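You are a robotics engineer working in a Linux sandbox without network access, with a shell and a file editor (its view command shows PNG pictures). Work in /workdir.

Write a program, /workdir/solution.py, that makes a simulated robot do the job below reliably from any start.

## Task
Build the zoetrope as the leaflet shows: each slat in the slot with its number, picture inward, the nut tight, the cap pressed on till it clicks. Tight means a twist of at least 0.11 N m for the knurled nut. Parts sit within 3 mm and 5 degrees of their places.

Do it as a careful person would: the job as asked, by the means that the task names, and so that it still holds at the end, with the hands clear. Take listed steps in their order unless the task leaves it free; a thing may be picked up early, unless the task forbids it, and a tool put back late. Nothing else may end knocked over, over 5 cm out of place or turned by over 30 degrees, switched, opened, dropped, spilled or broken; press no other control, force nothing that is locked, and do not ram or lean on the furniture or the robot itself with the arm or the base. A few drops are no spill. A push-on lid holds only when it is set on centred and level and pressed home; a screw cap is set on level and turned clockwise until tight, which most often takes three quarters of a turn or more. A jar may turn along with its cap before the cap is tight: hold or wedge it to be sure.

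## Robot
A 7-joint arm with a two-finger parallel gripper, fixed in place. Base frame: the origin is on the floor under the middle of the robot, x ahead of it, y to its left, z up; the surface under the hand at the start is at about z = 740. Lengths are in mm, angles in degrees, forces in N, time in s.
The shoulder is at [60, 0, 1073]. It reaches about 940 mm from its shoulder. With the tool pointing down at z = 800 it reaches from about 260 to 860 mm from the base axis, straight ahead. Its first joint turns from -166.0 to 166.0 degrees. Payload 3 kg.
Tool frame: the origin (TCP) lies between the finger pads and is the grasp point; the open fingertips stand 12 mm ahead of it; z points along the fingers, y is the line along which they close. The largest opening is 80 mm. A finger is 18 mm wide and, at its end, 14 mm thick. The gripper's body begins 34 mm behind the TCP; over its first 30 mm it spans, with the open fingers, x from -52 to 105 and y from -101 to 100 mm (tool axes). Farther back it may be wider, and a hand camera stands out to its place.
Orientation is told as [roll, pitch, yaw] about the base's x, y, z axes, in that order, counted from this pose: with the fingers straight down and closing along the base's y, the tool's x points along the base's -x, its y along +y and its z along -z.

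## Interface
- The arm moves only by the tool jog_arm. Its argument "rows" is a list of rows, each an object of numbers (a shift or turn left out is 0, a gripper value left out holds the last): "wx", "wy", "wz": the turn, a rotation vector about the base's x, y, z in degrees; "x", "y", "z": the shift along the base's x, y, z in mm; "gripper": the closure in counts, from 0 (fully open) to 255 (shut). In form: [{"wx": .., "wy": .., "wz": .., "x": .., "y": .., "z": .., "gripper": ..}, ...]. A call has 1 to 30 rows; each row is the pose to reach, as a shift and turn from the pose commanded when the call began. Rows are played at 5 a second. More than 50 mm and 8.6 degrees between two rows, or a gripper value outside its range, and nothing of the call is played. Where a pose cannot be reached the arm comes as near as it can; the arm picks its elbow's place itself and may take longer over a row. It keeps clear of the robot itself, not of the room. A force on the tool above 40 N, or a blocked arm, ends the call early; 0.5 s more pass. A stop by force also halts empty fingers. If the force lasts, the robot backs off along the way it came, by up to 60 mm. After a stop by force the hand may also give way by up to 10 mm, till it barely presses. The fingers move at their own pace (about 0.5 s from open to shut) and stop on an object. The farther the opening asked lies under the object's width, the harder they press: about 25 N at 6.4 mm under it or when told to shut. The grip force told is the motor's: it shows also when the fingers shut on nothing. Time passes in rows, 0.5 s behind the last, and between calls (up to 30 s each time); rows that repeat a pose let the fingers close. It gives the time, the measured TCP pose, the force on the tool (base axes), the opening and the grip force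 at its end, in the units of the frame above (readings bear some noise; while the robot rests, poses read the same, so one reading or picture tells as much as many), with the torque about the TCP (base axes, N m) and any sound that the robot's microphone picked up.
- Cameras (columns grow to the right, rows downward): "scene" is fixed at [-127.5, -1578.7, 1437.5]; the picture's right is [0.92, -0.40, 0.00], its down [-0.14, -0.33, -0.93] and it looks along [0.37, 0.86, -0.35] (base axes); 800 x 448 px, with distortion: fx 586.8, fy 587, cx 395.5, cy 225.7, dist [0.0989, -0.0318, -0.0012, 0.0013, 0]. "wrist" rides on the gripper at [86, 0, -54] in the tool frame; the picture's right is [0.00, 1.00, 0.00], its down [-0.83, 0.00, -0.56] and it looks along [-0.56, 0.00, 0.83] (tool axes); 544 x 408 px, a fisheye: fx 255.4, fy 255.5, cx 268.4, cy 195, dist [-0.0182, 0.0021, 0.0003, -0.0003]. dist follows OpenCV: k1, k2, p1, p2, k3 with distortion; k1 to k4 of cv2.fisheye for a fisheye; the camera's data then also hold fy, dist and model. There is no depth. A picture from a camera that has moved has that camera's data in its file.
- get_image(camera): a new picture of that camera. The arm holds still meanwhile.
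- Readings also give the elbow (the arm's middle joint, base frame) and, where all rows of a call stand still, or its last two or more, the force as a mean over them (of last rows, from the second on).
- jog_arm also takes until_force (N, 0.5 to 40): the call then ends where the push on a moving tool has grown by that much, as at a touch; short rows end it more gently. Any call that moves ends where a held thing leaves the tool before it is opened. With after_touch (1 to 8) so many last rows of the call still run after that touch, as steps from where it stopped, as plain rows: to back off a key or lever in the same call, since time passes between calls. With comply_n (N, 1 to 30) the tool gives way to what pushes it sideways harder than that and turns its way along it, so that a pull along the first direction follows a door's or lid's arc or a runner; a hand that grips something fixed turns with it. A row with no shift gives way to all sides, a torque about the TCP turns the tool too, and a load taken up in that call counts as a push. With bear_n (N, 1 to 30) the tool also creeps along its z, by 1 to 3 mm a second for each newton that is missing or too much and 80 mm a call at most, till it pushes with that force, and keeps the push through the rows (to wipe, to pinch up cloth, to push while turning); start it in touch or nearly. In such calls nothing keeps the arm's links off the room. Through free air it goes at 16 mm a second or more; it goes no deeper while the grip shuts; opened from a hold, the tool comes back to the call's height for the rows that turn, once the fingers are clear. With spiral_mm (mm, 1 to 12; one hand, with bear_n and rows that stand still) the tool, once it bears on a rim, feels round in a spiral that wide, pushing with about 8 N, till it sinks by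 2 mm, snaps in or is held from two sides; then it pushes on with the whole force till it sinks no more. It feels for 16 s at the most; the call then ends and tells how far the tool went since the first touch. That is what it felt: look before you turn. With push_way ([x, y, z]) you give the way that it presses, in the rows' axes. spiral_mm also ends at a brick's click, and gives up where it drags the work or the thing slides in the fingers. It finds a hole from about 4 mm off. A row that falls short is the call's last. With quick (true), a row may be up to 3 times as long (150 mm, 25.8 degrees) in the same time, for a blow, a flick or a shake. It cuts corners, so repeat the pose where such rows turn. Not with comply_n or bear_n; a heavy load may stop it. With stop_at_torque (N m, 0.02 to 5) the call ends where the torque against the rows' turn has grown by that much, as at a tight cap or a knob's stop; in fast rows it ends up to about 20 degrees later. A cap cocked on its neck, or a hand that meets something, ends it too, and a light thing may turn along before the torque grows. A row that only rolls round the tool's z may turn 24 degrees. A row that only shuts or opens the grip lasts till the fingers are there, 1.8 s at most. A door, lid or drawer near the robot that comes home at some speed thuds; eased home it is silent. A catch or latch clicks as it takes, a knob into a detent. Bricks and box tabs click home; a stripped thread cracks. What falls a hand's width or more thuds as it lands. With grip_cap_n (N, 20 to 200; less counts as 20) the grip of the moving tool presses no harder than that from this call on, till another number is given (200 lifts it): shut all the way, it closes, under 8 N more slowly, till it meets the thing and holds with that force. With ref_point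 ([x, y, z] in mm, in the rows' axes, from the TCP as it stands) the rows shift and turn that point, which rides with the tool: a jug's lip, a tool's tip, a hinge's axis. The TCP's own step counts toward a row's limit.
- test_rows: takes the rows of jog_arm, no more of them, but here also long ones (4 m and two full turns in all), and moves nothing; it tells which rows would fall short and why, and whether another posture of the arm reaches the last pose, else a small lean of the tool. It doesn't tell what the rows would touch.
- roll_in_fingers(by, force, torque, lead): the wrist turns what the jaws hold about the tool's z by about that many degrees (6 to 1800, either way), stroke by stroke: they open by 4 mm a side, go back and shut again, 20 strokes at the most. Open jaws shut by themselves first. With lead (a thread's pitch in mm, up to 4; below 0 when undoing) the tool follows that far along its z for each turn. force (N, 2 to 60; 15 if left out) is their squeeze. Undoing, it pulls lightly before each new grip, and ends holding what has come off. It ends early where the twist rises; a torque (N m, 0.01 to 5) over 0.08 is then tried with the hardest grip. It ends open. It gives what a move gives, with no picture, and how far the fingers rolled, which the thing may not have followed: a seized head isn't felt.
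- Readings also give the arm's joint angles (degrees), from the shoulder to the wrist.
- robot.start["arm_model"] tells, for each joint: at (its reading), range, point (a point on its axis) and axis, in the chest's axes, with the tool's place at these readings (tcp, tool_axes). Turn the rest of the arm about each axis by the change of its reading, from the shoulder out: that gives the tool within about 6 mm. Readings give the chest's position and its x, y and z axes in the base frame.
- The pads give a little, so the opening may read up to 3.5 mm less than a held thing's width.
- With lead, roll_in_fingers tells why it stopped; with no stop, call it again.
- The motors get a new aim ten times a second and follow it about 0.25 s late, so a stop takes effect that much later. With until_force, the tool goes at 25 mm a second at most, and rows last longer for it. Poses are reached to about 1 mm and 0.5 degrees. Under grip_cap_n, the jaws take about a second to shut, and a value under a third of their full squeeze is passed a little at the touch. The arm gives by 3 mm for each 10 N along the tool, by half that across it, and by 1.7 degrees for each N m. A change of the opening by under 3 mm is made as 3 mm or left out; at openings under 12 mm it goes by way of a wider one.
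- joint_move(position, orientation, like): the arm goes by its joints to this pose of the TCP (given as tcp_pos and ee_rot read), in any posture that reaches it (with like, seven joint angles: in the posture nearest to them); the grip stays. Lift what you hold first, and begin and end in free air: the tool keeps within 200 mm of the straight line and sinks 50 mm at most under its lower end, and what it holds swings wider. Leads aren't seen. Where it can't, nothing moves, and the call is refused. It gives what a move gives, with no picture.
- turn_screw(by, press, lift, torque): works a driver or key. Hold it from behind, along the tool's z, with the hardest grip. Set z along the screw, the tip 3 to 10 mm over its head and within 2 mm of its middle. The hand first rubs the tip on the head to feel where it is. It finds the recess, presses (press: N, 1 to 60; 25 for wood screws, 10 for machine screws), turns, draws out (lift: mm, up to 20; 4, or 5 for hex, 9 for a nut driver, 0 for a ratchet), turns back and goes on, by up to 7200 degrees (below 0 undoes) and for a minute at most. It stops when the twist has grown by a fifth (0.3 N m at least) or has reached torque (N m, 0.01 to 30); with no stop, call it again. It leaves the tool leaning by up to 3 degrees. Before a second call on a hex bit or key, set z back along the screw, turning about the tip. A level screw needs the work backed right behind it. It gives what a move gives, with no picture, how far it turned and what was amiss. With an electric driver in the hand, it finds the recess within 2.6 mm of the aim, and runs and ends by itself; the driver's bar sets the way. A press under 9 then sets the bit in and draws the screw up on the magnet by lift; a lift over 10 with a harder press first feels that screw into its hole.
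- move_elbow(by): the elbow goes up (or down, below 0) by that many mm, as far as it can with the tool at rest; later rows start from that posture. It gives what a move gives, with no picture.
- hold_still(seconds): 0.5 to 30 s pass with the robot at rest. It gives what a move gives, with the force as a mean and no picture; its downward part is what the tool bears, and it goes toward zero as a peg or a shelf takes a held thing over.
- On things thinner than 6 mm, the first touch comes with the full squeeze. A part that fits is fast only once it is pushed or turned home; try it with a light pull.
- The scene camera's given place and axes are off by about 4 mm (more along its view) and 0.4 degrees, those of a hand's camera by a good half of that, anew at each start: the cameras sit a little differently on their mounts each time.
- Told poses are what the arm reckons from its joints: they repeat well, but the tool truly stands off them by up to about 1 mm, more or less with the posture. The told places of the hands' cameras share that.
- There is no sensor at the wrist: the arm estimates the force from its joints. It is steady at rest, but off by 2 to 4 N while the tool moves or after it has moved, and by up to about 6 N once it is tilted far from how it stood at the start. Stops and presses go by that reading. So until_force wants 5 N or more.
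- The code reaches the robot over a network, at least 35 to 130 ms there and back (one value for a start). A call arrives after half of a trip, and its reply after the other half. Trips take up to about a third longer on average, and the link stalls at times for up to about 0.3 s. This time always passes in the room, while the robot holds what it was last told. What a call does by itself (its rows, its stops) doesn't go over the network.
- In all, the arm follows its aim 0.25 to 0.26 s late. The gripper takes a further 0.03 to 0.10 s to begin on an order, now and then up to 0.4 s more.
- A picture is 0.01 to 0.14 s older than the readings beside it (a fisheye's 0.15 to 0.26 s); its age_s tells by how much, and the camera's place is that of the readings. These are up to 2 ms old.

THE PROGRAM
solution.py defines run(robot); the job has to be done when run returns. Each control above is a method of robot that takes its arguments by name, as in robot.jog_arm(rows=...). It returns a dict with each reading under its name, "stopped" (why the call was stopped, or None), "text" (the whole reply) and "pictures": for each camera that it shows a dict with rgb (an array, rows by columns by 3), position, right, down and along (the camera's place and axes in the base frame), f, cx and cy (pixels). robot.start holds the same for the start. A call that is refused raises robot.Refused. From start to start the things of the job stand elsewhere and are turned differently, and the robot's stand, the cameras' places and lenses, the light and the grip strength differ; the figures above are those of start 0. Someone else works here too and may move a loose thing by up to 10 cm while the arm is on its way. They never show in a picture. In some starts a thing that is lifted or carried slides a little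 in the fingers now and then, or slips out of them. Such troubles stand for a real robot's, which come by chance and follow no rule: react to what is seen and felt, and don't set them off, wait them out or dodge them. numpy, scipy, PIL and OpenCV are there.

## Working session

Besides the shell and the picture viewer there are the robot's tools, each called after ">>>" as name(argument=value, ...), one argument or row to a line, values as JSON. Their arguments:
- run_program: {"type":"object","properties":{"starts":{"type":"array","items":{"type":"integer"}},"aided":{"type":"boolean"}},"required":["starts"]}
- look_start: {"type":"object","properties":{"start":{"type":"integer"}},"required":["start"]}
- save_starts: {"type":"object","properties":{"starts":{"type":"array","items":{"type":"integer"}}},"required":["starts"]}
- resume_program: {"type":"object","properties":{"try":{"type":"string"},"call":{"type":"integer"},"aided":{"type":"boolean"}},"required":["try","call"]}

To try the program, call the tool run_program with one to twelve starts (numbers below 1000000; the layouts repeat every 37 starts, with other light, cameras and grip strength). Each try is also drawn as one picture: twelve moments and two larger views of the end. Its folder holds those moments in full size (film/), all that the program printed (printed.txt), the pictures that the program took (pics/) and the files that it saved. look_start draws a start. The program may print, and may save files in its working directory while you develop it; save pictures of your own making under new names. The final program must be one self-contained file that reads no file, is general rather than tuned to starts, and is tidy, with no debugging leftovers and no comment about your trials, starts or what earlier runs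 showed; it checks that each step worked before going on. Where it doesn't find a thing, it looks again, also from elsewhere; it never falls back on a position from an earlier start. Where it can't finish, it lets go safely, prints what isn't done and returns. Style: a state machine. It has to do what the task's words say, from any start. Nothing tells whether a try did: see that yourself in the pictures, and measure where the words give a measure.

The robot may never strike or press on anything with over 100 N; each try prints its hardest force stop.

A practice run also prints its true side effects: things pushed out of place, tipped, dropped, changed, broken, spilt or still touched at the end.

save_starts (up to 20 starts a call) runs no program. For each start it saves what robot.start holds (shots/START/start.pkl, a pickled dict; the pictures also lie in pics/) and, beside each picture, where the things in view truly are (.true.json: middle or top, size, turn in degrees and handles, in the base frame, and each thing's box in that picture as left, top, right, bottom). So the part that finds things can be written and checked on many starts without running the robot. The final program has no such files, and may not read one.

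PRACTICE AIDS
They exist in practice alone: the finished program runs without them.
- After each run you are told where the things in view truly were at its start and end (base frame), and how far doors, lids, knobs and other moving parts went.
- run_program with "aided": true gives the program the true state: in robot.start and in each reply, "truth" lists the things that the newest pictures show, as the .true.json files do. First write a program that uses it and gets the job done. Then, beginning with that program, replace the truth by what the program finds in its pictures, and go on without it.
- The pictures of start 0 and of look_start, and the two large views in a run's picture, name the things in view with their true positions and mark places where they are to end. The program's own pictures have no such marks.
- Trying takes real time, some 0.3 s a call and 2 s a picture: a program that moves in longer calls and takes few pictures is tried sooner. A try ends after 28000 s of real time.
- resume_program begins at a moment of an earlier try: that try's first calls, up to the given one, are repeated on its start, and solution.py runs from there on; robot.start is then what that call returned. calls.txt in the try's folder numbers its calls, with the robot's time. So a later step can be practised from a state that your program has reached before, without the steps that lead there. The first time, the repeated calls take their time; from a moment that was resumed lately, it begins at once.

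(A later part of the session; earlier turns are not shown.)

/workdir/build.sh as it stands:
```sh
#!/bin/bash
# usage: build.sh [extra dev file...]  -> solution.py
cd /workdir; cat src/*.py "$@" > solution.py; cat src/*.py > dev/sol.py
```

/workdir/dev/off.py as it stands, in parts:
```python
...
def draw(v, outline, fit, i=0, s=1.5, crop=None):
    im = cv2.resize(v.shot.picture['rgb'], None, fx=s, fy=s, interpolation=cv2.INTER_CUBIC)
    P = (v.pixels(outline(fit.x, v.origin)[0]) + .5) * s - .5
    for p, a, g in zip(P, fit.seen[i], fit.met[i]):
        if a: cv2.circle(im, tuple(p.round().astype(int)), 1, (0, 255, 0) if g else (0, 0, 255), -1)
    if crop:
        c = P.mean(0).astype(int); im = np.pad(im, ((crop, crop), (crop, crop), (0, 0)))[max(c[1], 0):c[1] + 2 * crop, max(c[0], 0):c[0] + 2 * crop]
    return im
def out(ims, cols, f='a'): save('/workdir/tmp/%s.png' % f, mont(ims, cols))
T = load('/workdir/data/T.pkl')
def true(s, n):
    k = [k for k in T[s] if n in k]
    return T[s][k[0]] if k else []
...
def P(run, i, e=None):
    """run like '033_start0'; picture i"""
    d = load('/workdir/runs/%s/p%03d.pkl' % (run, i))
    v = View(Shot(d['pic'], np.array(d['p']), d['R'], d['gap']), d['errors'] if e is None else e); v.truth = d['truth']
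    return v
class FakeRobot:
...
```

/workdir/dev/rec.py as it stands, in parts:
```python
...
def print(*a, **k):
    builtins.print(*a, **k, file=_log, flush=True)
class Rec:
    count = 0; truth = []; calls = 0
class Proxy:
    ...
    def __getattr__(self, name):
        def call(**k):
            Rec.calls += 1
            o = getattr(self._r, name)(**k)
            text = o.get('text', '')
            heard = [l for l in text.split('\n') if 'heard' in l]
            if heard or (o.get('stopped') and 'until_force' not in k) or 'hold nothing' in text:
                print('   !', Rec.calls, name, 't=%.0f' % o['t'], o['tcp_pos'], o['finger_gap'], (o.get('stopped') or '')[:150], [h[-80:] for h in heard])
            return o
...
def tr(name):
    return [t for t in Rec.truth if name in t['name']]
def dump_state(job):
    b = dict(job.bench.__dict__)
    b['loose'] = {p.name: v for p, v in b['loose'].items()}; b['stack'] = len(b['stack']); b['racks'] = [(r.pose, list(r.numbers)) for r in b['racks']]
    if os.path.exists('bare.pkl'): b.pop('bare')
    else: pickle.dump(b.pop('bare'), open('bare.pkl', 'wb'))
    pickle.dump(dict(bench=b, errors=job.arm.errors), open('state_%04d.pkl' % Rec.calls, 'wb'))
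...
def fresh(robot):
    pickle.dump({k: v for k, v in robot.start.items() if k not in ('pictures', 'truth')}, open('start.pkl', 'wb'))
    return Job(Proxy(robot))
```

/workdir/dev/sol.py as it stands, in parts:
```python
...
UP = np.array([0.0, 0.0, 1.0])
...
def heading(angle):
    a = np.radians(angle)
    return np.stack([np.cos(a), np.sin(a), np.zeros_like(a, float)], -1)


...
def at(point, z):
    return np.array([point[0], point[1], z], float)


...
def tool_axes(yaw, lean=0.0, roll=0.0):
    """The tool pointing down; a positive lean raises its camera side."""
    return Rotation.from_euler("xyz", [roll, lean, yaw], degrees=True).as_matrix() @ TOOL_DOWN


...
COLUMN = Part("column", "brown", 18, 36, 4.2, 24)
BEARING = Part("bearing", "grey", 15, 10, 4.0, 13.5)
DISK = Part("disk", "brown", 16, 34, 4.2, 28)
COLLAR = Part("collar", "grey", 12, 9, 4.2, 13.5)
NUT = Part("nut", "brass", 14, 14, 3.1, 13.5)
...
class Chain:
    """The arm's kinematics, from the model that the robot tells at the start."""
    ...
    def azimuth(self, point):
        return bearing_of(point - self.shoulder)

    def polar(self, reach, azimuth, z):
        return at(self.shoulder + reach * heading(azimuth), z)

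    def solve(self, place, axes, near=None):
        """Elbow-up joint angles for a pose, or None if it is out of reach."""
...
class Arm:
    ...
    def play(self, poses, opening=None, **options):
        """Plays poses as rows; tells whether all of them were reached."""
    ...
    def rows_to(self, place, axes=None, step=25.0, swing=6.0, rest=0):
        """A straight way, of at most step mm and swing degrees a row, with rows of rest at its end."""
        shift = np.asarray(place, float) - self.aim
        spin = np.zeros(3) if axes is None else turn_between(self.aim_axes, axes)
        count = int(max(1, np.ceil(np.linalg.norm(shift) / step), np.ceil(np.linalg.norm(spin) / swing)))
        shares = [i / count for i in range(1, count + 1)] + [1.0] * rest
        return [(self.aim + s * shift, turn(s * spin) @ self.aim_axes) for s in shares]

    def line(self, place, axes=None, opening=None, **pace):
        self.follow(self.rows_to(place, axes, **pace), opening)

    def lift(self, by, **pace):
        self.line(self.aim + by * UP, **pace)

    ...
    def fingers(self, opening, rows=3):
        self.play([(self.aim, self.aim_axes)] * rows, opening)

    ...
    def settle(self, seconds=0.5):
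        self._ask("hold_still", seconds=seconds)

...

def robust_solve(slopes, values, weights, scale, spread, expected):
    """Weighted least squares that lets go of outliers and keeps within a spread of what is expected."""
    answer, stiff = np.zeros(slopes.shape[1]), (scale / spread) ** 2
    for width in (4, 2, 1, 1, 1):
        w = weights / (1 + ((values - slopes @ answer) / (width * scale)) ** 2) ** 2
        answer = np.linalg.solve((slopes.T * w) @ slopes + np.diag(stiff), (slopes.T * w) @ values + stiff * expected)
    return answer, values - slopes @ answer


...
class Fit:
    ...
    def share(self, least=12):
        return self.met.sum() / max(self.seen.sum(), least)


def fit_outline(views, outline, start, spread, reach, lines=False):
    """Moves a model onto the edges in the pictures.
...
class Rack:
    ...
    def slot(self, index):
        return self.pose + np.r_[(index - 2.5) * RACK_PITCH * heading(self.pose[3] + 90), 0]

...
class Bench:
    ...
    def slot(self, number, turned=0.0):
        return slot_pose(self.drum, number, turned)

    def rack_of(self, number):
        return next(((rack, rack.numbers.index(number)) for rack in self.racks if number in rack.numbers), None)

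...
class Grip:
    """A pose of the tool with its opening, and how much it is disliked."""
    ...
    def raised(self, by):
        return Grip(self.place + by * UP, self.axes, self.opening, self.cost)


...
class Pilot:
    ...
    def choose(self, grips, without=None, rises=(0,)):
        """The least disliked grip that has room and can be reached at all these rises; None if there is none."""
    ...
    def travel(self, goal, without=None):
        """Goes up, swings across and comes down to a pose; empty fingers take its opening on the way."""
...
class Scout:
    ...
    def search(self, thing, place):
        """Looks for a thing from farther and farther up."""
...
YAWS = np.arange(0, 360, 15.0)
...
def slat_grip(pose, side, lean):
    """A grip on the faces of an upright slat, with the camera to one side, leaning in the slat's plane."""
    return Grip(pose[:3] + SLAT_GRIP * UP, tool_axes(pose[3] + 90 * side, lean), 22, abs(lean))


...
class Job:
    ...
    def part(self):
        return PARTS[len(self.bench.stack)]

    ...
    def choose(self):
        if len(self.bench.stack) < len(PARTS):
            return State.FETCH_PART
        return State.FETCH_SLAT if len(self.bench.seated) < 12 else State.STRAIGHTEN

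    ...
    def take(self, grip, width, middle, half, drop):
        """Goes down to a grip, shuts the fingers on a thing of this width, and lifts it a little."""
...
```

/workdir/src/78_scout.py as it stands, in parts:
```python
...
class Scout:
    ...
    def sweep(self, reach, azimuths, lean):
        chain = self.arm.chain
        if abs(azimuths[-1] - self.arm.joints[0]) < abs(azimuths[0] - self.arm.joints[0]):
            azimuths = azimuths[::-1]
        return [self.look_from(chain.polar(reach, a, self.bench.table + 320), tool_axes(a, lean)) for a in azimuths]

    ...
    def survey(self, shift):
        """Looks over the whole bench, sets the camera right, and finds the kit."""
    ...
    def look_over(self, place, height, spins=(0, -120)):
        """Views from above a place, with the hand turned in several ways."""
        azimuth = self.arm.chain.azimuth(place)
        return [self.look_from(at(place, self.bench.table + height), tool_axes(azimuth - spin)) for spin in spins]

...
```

```bash
cd /workdir/dev && cat > /tmp/a.py <<'E'
import sys; sys.path.insert(0,'/workdir/dev')
from off import *
ch=Chain(FakeRobot(5).start); print(ch.limits.T)
for s in (5,8,10,12,13,7):
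    v=P('036_start%d'%s,14); q=ch.solve(v.shot.place,v.shot.axes); foot=np.array(true(s,'foot')[0]['centre']); az=ch.azimuth(foot)+66
    p=ch.polar(660,az,1060); q2=ch.solve(p,tool_axes(az,20)); q1=ch.solve(at(v.shot.place,1060),v.shot.axes)
    print(s,q1,q2,p)
# movers?
for run in ('035_start0','036_start0','036_start12','036_start13'):
    n=len(glob.glob('/workdir/runs/%s/p*.pkl'%run)); last={}
    for i in range(n):
        for t in P(run,i).truth:
            if 'slat' in t['name']: continue
            c=np.array(t['centre'])
            if t['name'] in last and c[2]<760 and np.linalg.norm(c-last[t['name']])>2: print(run,i,t['name'],last[t['name']],c)
            last[t['name']]=c
ims=[]
for run,i in (('036_start2',22),('036_start7',22),('036_start12',22),('036_start0',34)):
    v=P(run,i); part=NUT if i==34 else COLUMN
    t=[t for t in v.truth if part.name in t['name']]
    c=np.array(t[0]['centre']) if t else np.array([346,-436,747.])
    f=fit_outline([v],partial(part_outline,part),[*at(c,739.5+part.height),0,0],[10,10,.01,.01,.01],5); print(c,f.x,f.share())
    ims.append(draw(v,partial(part_outline,part),f,s=3,crop=200))
out(ims,4)
E
python /tmp/a.py; sed -n '64,67p' ../runs/036_start5/calls.txt
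```

```text
[[-164.  -99. -164.    6. -164.  -33. -209.]
 [ 164.   99.  164.  174.  164.  179.  119.]]
5 [ 94.73   4.87  -0.   114.43 -23.26  67.62 -67.07] [121.98  36.85  -0.    64.07  -0.01  99.08   0.  ] [-289.55  559.78 1060.  ]
8 [101.76  -5.08   0.   126.45 -23.59  66.01 -64.76] [118.98  36.85  -0.    64.07  -0.01  99.08   0.  ] [-259.73  577.33 1060.  ]
10 [ 93.81   5.76  -0.   113.26 -23.02  67.79 -67.27] [125.76  36.85  -0.    64.07  -0.01  99.08   0.  ] [-325.63  535.55 1060.  ]
12 [ 85.05  -4.79   0.   126.09 -23.36  66.03 -65.26] [111.63  36.85  -0.    64.07  -0.01  99.08   0.  ] [-183.28  613.49 1060.  ]
13 [ 92.74 -21.73  -0.01 143.14 -22.83  67.13 -61.94] [103.85  36.85  -0.    64.07  -0.01  99.08   0.  ] [ -98.02  640.78 1060.  ]
7 [ 86.97   2.14  -0.   117.87 -23.37  66.99 -66.46] [108.81  36.85  -0.    64.07  -0.01  99.08   0.  ] [-152.75  624.73 1060.  ]
035_start0 28 slotted drum disk [396. 229. 757.] [427. 279. 757.]
[392. 553. 758.] [391.69 553.16 775.5    0.     0.  ] 0.45
[137. 790. 758.] [136.04 790.85 775.5    0.     0.  ] 0.4166666666666667
[108. 622. 758.] [108.15 621.75 775.5    0.     0.  ] 0.48333333333333334
[ 346. -436.  747.] [ 346.75 -437.71  753.5    -0.      0.  ] 0.7
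64 79.8 s hold_still
65 79.9 s get_image
```

View /workdir/tmp/a.png

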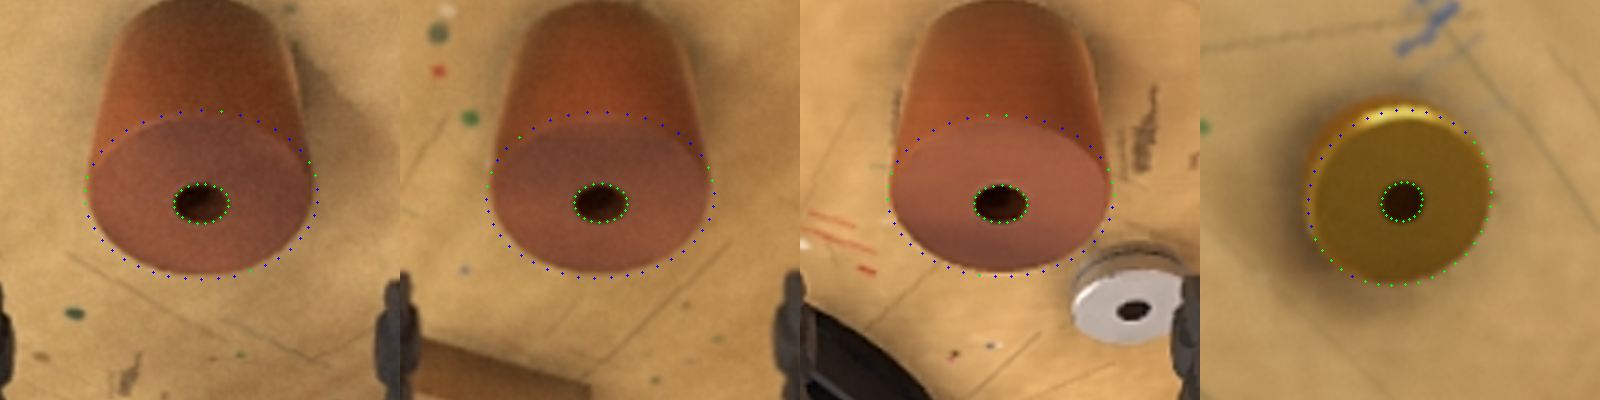

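```bash
cd /workdir/dev && cat > /tmp/a.py <<'E'
import sys; sys.path.insert(0,'/workdir/dev')
from off import *
import re
for part in (COLUMN,BEARING,COLLAR,NUT,DISK):
  res=[]
  for run in ('035_start0','036_start0','036_start12','036_start13','036_start7'):
    log=open('/workdir/runs/%s/%s'%(run,'log.txt' if '036' in run else 'printed.txt')).read().split('\n')
    idx=[int(re.search(r'p=(\d+)',log[k-1]).group(1))-1 for k,l in enumerate(log) if 'hand '+part.name in l]
    for i in idx:
        v=P(run,i); c=v.shot.place
        def ol(x,eye):
            o=heading(np.arange(0,360,6.)); t=np.cross(UP,o)
            return np.r_[x[:3]+x[3]*o,x[:3]+x[4]*o[::2]],np.r_[t,t[::2]],np.ones(90,bool)
        f=fit_outline([v],ol,[*at(c,739.6+part.height),part.radius-.5,part.hole],[10,10,.01,2,2],3)
        res.append((*f.x[3:],f.share()))
  print(part.name,np.array(res).T.round(2).tolist())
ims=[cv2.imread('/workdir/shots/%d/pics/000_scene.png'%s)[:,:,::-1] for s in (5,8)]
v=P('036_start5',0); ims+= [P('036_start5',i).shot.picture['rgb'] for i in (0,6)]
out(ims,2)
E
python /tmp/a.py
```

```text
column [[18.51, 18.89, 16.91, 16.98, 16.82], [3.96, 4.02, 4.06, 4.06, 3.91], [0.48, 0.46, 0.91, 0.79, 0.9]]
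bearing [[14.83, 15.04, 14.86, 15.31, 14.87], [3.81, 3.87, 3.97, 3.92, 3.8], [1.0, 1.0, 0.99, 0.87, 1.0]]
collar [[11.79, 12.01, 11.84, 11.89, 11.86], [3.99, 3.81, 3.96, 3.98, 3.97], [0.99, 1.0, 1.0, 1.0, 0.98]]
nut [[13.94, 14.02, 13.9, 13.47], [2.98, 3.31, 3.1, 3.06], [0.71, 0.94, 0.69, 0.78]]
disk [[15.74, 15.88, 15.7, 15.82, 15.7], [3.53, 3.55, 3.8, 3.78, 3.7], [0.82, 0.83, 0.84, 0.84, 0.81]]
```

View /workdir/tmp/a.png

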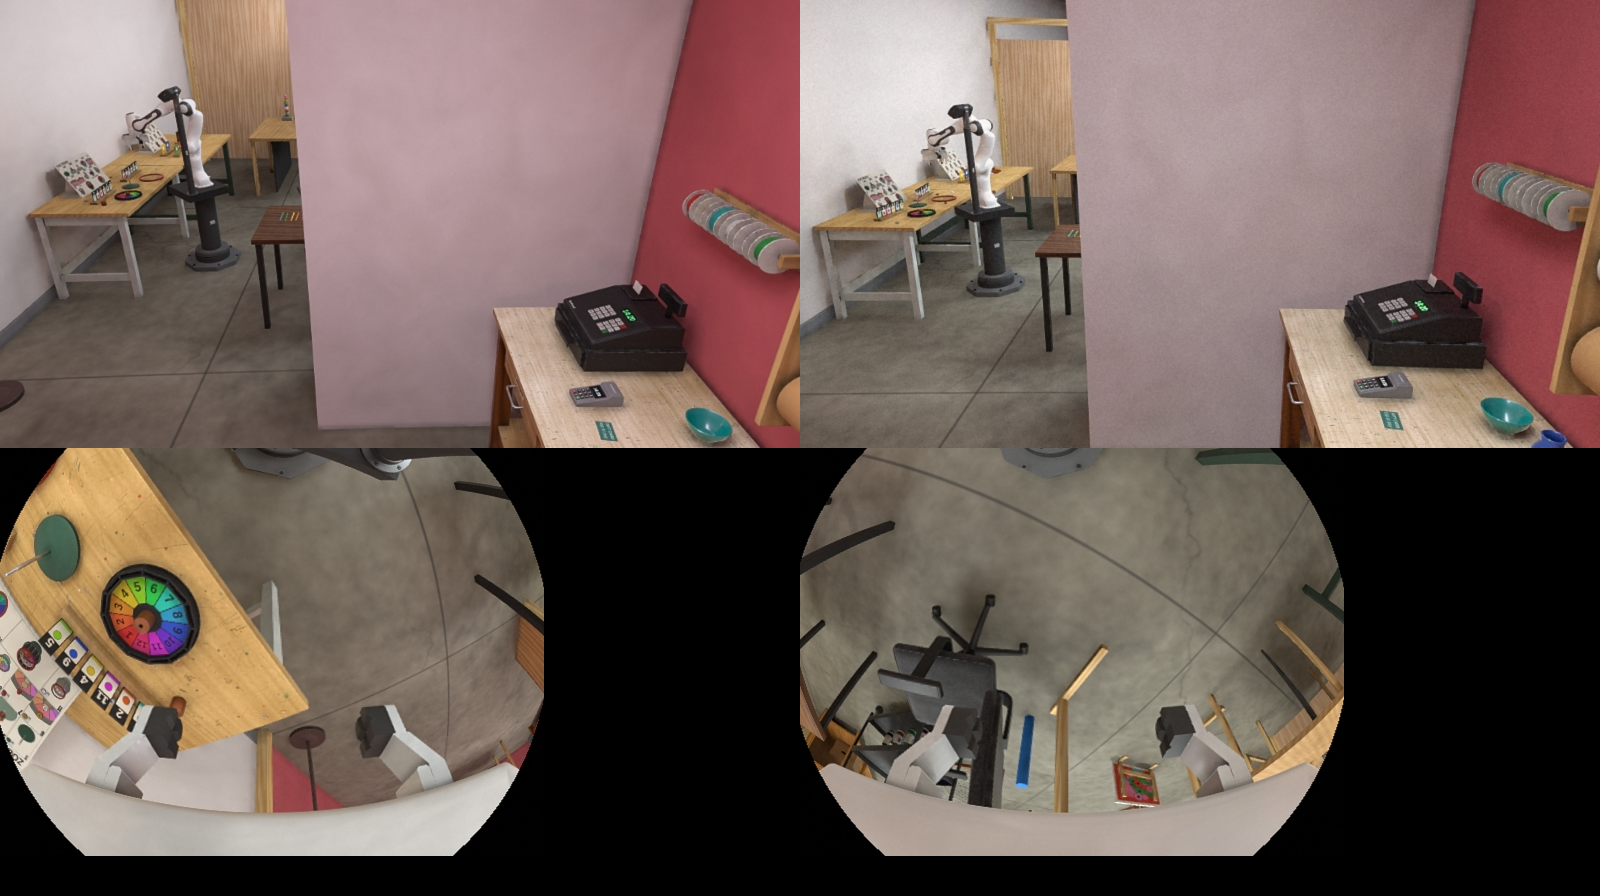

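```bash
cd /workdir
grep -l "hold nothing\|left the tool" runs/0[0-3]*/printed.txt; grep -n -B3 -A1 "hold nothing\|left the tool" runs/0[123]*/printed.txt | cut -c1-260 | head -50
```

```text
runs/019_start0/printed.txt
runs/019_start0/printed.txt-34-stops so far: 1, the hardest at 40 N
runs/019_start0/printed.txt-35-fingers rolled: 0.0
runs/019_start0/printed.txt-36-strokes: 0
runs/019_start0/printed.txt:37:stopped: the jaws are shut, and hold nothing
runs/019_start0/printed.txt-38-   TRUE {'name': 'iron foot', 'centre': [462.0, 13.0, 809.0], 'size': [134.0, 134.0, 137.0], 'yaw': 15.0, 'tilt': 0, 'foot_top_z': [740.0, 877.0]}
--
runs/019_start0/printed.txt-52-stops so far: 1, the hardest at 40 N
runs/019_start0/printed.txt-53-fingers rolled: 0.0
runs/019_start0/printed.txt-54-strokes: 0
runs/019_start0/printed.txt:55:stopped: the jaws are shut, and hold nothing
runs/019_start0/printed.txt-56-   TRUE {'name': 'iron foot', 'centre': [462.0, 13.0, 809.0], 'size': [134.0, 134.0, 137.0], 'yaw': 15.0, 'tilt': 0, 'foot_top_z': [740.0, 877.0]}
--
runs/019_start0/printed.txt-70-stops so far: 1, the hardest at 40 N
runs/019_start0/printed.txt-71-fingers rolled: 0.0
runs/019_start0/printed.txt-72-strokes: 0
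runs/019_start0/printed.txt:73:stopped: the jaws are shut, and hold nothing
runs/019_start0/printed.txt-74-   TRUE {'name': 'iron foot', 'centre': [462.0, 13.0, 809.0], 'size': [134.0, 134.0, 137.0], 'yaw': 15.0, 'tilt': 0, 'foot_top_z': [740.0, 877.0]}
```

```bash
cd /workdir && grep -n -i "slat 4\|slat 3\|^4 \|^3 \|gap" runs/030_start0/printed.txt | cut -c1-220 | head -24; sed -n 1,12p runs/030_start0/printed.txt | cut -c1-220; tail -22 runs/030_start0/printed.txt | cut -c1-200
```

```text
2:   gap 8.1
5:   gap 8.1
7:3    at [463.2 -75.3 902.9] [-1.   2.1  0.3]
8:   gap 8.1
10:4    at [418.1 -63.  902.8] [-0.9  1.3  0.1]
11:   gap 8.1
15:   gap 8.1
18:   gap 8.1
21:   gap 8.1
24:   gap 8.1
27:   gap 8.1
30:   gap 8.1
33:   gap 8.1
36:   gap 8.1
41:     ['tcp_pos: [373.5, 19.3, 950.1]', 'ee_rot: [0.1, -0.1, -93.9]', 'wrist_force: [-0.5, 2.1, -0.6]', 'finger_gap: 8.1', 'grasp_force: 0.0']
46:3 7.8
48:4 7.8
1    at [539.8 -28.9 902.3] [-1.3  1.   0.6]
   gap 8.1
       1:87/0 [0]
2    at [507.7 -62.5 902.4] [-1.1  1.7  0.9]
   gap 8.1
       1:88/1 2:87/0 [0]
3    at [463.2 -75.3 902.9] [-1.   2.1  0.3]
   gap 8.1
       1:91/4 2:91/4 3:88/0 [0]
4    at [418.1 -63.  902.8] [-0.9  1.3  0.1]
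   gap 8.1
       1:91/5 2:91/5 3:92/5 4:89/1 [1]
       1:92/4 2:92/4 3:92/4 4:91/4 5:88/0 6:87/0 7:88/0 8:88/0 9:88/0 10:88/0 11:88/0 12:88/0 [0]
2 7.8
       1:92/4 2:92/4 3:92/4 4:91/4 5:88/0 6:87/0 7:88/0 8:88/0 9:88/0 10:88/0 11:88/0 12:88/0 [0]
3 7.8
       1:92/4 2:92/4 3:90/1 4:91/4 5:88/0 6:87/0 7:88/0 8:88/0 9:88/0 10:88/0 11:88/0 12:88/0 [0]
4 7.8
       1:92/4 2:92/4 3:89/0 4:88/0 5:88/0 6:87/0 7:88/0 8:88/0 9:88/0 10:88/0 11:88/0 12:88/0 [0]
[461.14  12.88] 176.33567635812463
       1:92/4 2:92/4 3:89/0 4:88/0 5:88/0 6:87/0 7:88/0 8:88/0 9:88/0 10:88/0 11:88/0 12:88/0 [0]
(array([463.46,  12.12]), [np.float64(0.5789473684210527), np.float64(0.782608695652174)], array([-0.04,  0.03]))
[551.7  31.  929.3] [-0.5  1.6 -1.6]
[551.8  31.2 927. ] [-1.1  1.8 -0.9]
       1:92/4 2:92/4 3:92/4 4:87/1 5:91/4 6:88/0 7:88/0 8:88/0 9:89/1 10:86/2 11:88/0 12:88/0 [0]
[552.   31.  925.7] [-1.3  1.7 -0.7]
[552.   31.  924.2] [-1.4  1.7  1. ]
       1:92/4 2:92/4 3:92/5 4:92/5 5:91/5 6:88/1 7:88/1 8:88/1 9:84/5 10:84/5 11:87/1 12:87/1 [1]
[551.9  30.5 922.3] [-1.   2.6  2.1]
[551.9  30.6 920.1] [-0.8  2.2  1.9]
       1:91/4 2:91/4 3:92/5 4:92/5 5:91/4 6:88/1 7:88/1 8:87/1 9:84/5 10:84/5 11:87/1 12:87/1 [1]
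[552.1  30.7 919.8] [-0.5  1.5  3.8]
       1:91/4 2:92/4 3:92/4 4:91/4 5:91/4 6:88/0 7:87/0 8:88/0 9:85/4 10:85/4 11:89/1 12:89/1 [0]
       1:91/4 2:92/4 3:92/4 4:91/4 5:91/4 6:88/0 7:87/0 8:88/0 9:85/4 10:85/4 11:89/1 12:89/1 [0]
```

```bash
cd /workdir && python - <<'E'
f='dev/rec.py'; s=open(f).read()
s=s.replace("""            Rec.calls += 1
""","""            Rec.calls += 1; Rec.own += 1
            if Rec.own > Rec.budget: raise OutOfBudget()
""").replace("count = 0; truth = []; calls = 0","count = 0; truth = []; calls = 0; own = 0; budget = 1600\nclass OutOfBudget(BaseException): pass")
open(f,'w').write(s)
f='src/78_scout.py'; s=open(f).read()
s=s.replace("        chain = self.arm.chain\n        if abs(azimuths[-1]","        chain, azimuths = self.arm.chain, np.unique(np.clip(azimuths, -105, 105))\n        if abs(azimuths[-1]")
open(f,'w').write(s)
E
cat > dev/y4.py <<'E'
def run(robot):
    Rec.budget = 500
    job = fresh(robot); arm, bench, pilot, scout = job.arm, job.bench, job.pilot, job.scout
    def show(tag):
        print(tag, 'p', Rec.count, [(t['name'][-6:], t['centre'], t['yaw'], t.get('tilt')) for t in Rec.truth if t.get('tilt') or 'holder' in t['name']])
    try:
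        job.survey(); dump_state(job)
        rack, i = bench.rack_of(3); print('rack', rack.pose)
        g = pilot.choose([slat_grip(rack.slot(i), s, 0) for s in (1, -1)], 3)
        pilot.travel(g.raised(30), 3); arm.line(g.place, step=8, rest=1); arm.fingers(0); print('gap', arm.gap, arm.force)
        d = 25 * heading(rack.pose[3]) + 25 * heading(rack.pose[3] + 90)
        for k in range(5):
            ok = arm.play(arm.rows_to(arm.aim + d / 5, step=2.5), until_force=15); print(ok, arm.place - g.place, arm.force)
            if not ok: break
        arm.fingers(14); arm.lift(40, step=8); rack.pose[:3] += at(arm.place - g.place, 0)
        v = scout.look_over(rack.pose[:3] + 60 * heading(rack.pose[3]), 230, (0,))[0]
        f = fit_outline([v], partial(rack_outline, range(6)), rack.pose, [8, 8, .01, 3], 7); print('expected', rack.pose, 'fit', f.x, f.share()); rack.pose = f.x; show('dragged')
        print([(t['centre'], t['yaw']) for t in tr('slat')])
        hoop, drum = bench.hoop, bench.drum
        for n, where, z in ((6, None, 22), (10, hoop + 20 * heading(30), 150), (8, hoop + 130 * heading(200), 170), (11, None, 60), (7, drum[:3] + 130 * heading(170), 100)):
            rack, i = bench.rack_of(n)
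            g = pilot.choose([slat_grip(rack.slot(i), s, l) for s in (1, -1) for l in (0, 10, -10)], n)
            pilot.travel(g.raised(30), n); job.take(g, 5, rack.slot(i)[:3], 20.5, 88); rack.numbers[i] = 0
            if where is None: arm.line(at(arm.aim + 3 * heading(rack.pose[3]), bench.table + z + 88))
            else: pilot.travel(pilot.choose([Grip(at(where, bench.table + z + 88), tool_axes(y), 22) for y in YAWS[::-1]]))
            arm.fingers(12); job.held = pilot.load = None; arm.settle(2); p = arm.place
            scout.look_over(p, 250, (60, -60, -180)); show('slat %d from %s' % (n, p))
    except Setback as e:
        print('FAILED', repr(e), arm.place)
E
./build.sh dev/rec.py dev/y4.py
```

```text
(no output)
```

>>> run_program(
  starts=[6],
  aided=true,
)

```text
start 6: the program ran to its end; ended at 307 s after 211 calls; force stops 0; side effects: zoetrope slat8 on the floor; picture: runs/037_start6/film.png
truly, at the start (base frame, mm): iron foot middle [458.0, 329.0, 809.0], turned -72.0 degrees; wooden column middle [194.0, 668.0, 758.0], turned -25.0 degrees; thrust bearing middle [99.0, 664.0, 745.0], turned 142.0 degrees; slotted drum disk middle [255.0, 486.0, 757.0], turned -38.0 degrees; nylon collar middle [830.0, -19.0, 744.0], turned -118.0 degrees; picture slat middle [626.0, 366.0, 794.0], turned -40.0 degrees; picture slat middle [392.0, 649.0, 794.0], turned -55.0 degrees; picture slat middle [705.0, 299.0, 794.0], turned -40.0 degrees; picture slat middle [451.0, 563.0, 794.0], turned -55.0 degrees; picture slat middle [511.0, 478.0, 794.0], turned -55.0 degrees; picture slat middle [785.0, 233.0, 794.0], turned -40.0 degrees; picture slat middle [363.0, 691.0, 794.0], turned -55.0 degrees; picture slat middle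 [666.0, 333.0, 794.0], turned -40.0 degrees; picture slat middle [481.0, 520.0, 794.0], turned -55.0 degrees; picture slat middle [745.0, 266.0, 794.0], turned -40.0 degrees; picture slat middle [422.0, 606.0, 794.0], turned -55.0 degrees
truly, at the end (base frame, mm): iron foot middle [458.0, 329.0, 809.0], turned -72.0 degrees; wooden column middle [194.0, 668.0, 758.0], turned -25.0 degrees; thrust bearing middle [99.0, 664.0, 745.0], turned 142.0 degrees; slotted drum disk middle [255.0, 486.0, 757.0], turned -38.0 degrees; nylon collar middle [830.0, -19.0, 744.0], turned -118.0 degrees; picture slat middle [627.0, 333.0, 794.0], turned -40.0 degrees; picture slat middle [393.0, 649.0, 794.0], turned -55.0 degrees; picture slat middle [707.0, 265.0, 794.0], turned -40.0 degrees; picture slat middle [450.0, 562.0, 794.0], turned -55.0 degrees; picture slat middle [510.0, 477.0, 794.0], turned -55.0 degrees; picture slat middle [815.0, 242.0, 755.0], turned -35.0 degrees; picture slat middle [63.0, 525.0, 761.0], turned 76.0 degrees; picture slat middle [-116.0, 303.0, 2.0], turned -86.0 degrees; picture slat middle [480.0, 520.0, 794.0], turned -55.0 degrees; picture slat middle [635.0, 203.0, 753.0], turned -17.0 degrees; picture slat middle [434.0, 614.0, 800.0], turned -55.0 degrees
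```

```bash
cd /workdir; cut -c1-420 runs/037_start6/log.txt
```

```text
rack [684.3 315.1 745.6 230. ]
gap 4.9 [-0.3  0.7  1.7]
True [ 0.2 -6.4  0.1] [0.5 1.1 0.3]
True [  0.9 -13.6   0.1] [-1.1  3.4  2. ]
True [  1.3 -21.1   0.3] [-1.1  2.4  1.6]
True [  2.  -28.2   0.4] [1.5 1.8 0.7]
True [  2.3 -34.4   0.6] [-2.8  1.4  0. ]
expected [687.  279.9 745.6 230. ] fit [687.2 282.9 745.6 230.3] 0.8288770053475936
dragged p 23 [('e slat', [707.0, 266.0, 794.0], -40.0, 1), ('e slat', [786.0, 199.0, 794.0], -41.0, 4), ('e slat', [747.0, 233.0, 794.0], -41.0, 4)]
[([627.0, 333.0, 794.0], -41.0), ([392.0, 649.0, 794.0], -55.0), ([707.0, 266.0, 794.0], -40.0), ([451.0, 563.0, 794.0], -55.0), ([511.0, 478.0, 794.0], -55.0), ([786.0, 199.0, 794.0], -41.0), ([363.0, 691.0, 794.0], -55.0), ([667.0, 299.0, 794.0], -41.0), ([481.0, 520.0, 794.0], -55.0), ([747.0, 233.0, 794.0], -41.0), ([422.0, 606.0, 794.0], -55.0)]
slat 6 from [785.2 197.9 849.5] p 26 [('e slat', [815.0, 242.0, 755.0], -35.0, 106), ('e slat', [749.0, 235.0, 794.0], -40.0, 4)]
   ! 130 jog_arm t=180 [623.2, 155.9, 977.6] 12.1  ['heard: thud']
slat 10 from [623.2 155.9 977.6] p 29 [('e slat', [815.0, 242.0, 755.0], -35.0, 105), ('e slat', [635.0, 203.0, 753.0], -17.0, 78)]
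   ! 153 jog_arm t=217 [483.4, 100.7, 997.7] 12.1  ['heard: thud, thud']
   ! 154 hold_still t=220 [483.4, 100.7, 997.7] 12.1  ['heard: thud']
slat 8 from [483.4 100.7 997.7] p 32 [('e slat', [815.0, 242.0, 755.0], -35.0, 105), ('e slat', [-116.0, 303.0, 2.0], -86.0, 90), ('e slat', [635.0, 203.0, 753.0], -17.0, 78)]
slat 11 from [417.8 603.2 887.7] p 35 [('e slat', [392.0, 649.0, 794.0], -55.0, 3), ('e slat', [815.0, 242.0, 755.0], -35.0, 105), ('e slat', [363.0, 691.0, 794.0], -55.0, 4), ('e slat', [-116.0, 303.0, 2.0], -86.0, 90), ('e slat', [635.0, 203.0, 753.0], -17.0, 78), ('e slat', [434.0, 614.0, 800.0], -55.0, 22)]
   ! 199 jog_arm t=289 [126.9, 508.3, 927.3] 12.1  ['heard: thud']
slat 7 from [126.9 508.3 927.3] p 38 [('e slat', [393.0, 649.0, 794.0], -55.0, 4), ('e slat', [815.0, 242.0, 755.0], -35.0, 105), ('e slat', [63.0, 525.0, 761.0], 76.0, 90), ('e slat', [-116.0, 303.0, 2.0], -86.0, 90), ('e slat', [635.0, 203.0, 753.0], -17.0, 78), ('e slat', [434.0, 614.0, 800.0], -55.0, 22)]
```

```bash
cd /workdir
cp -r src src_old; cd dev; cat > /tmp/a.py <<'E'
import sys; sys.path.insert(0,'/workdir/dev')
from off import *
out([P('037_start6',i).shot.picture['rgb'] for i in (23,24,25,26,27,28,32,33,34,35,36,37)],3)
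E
python /tmp/a.py
```

```text
(no output)
```

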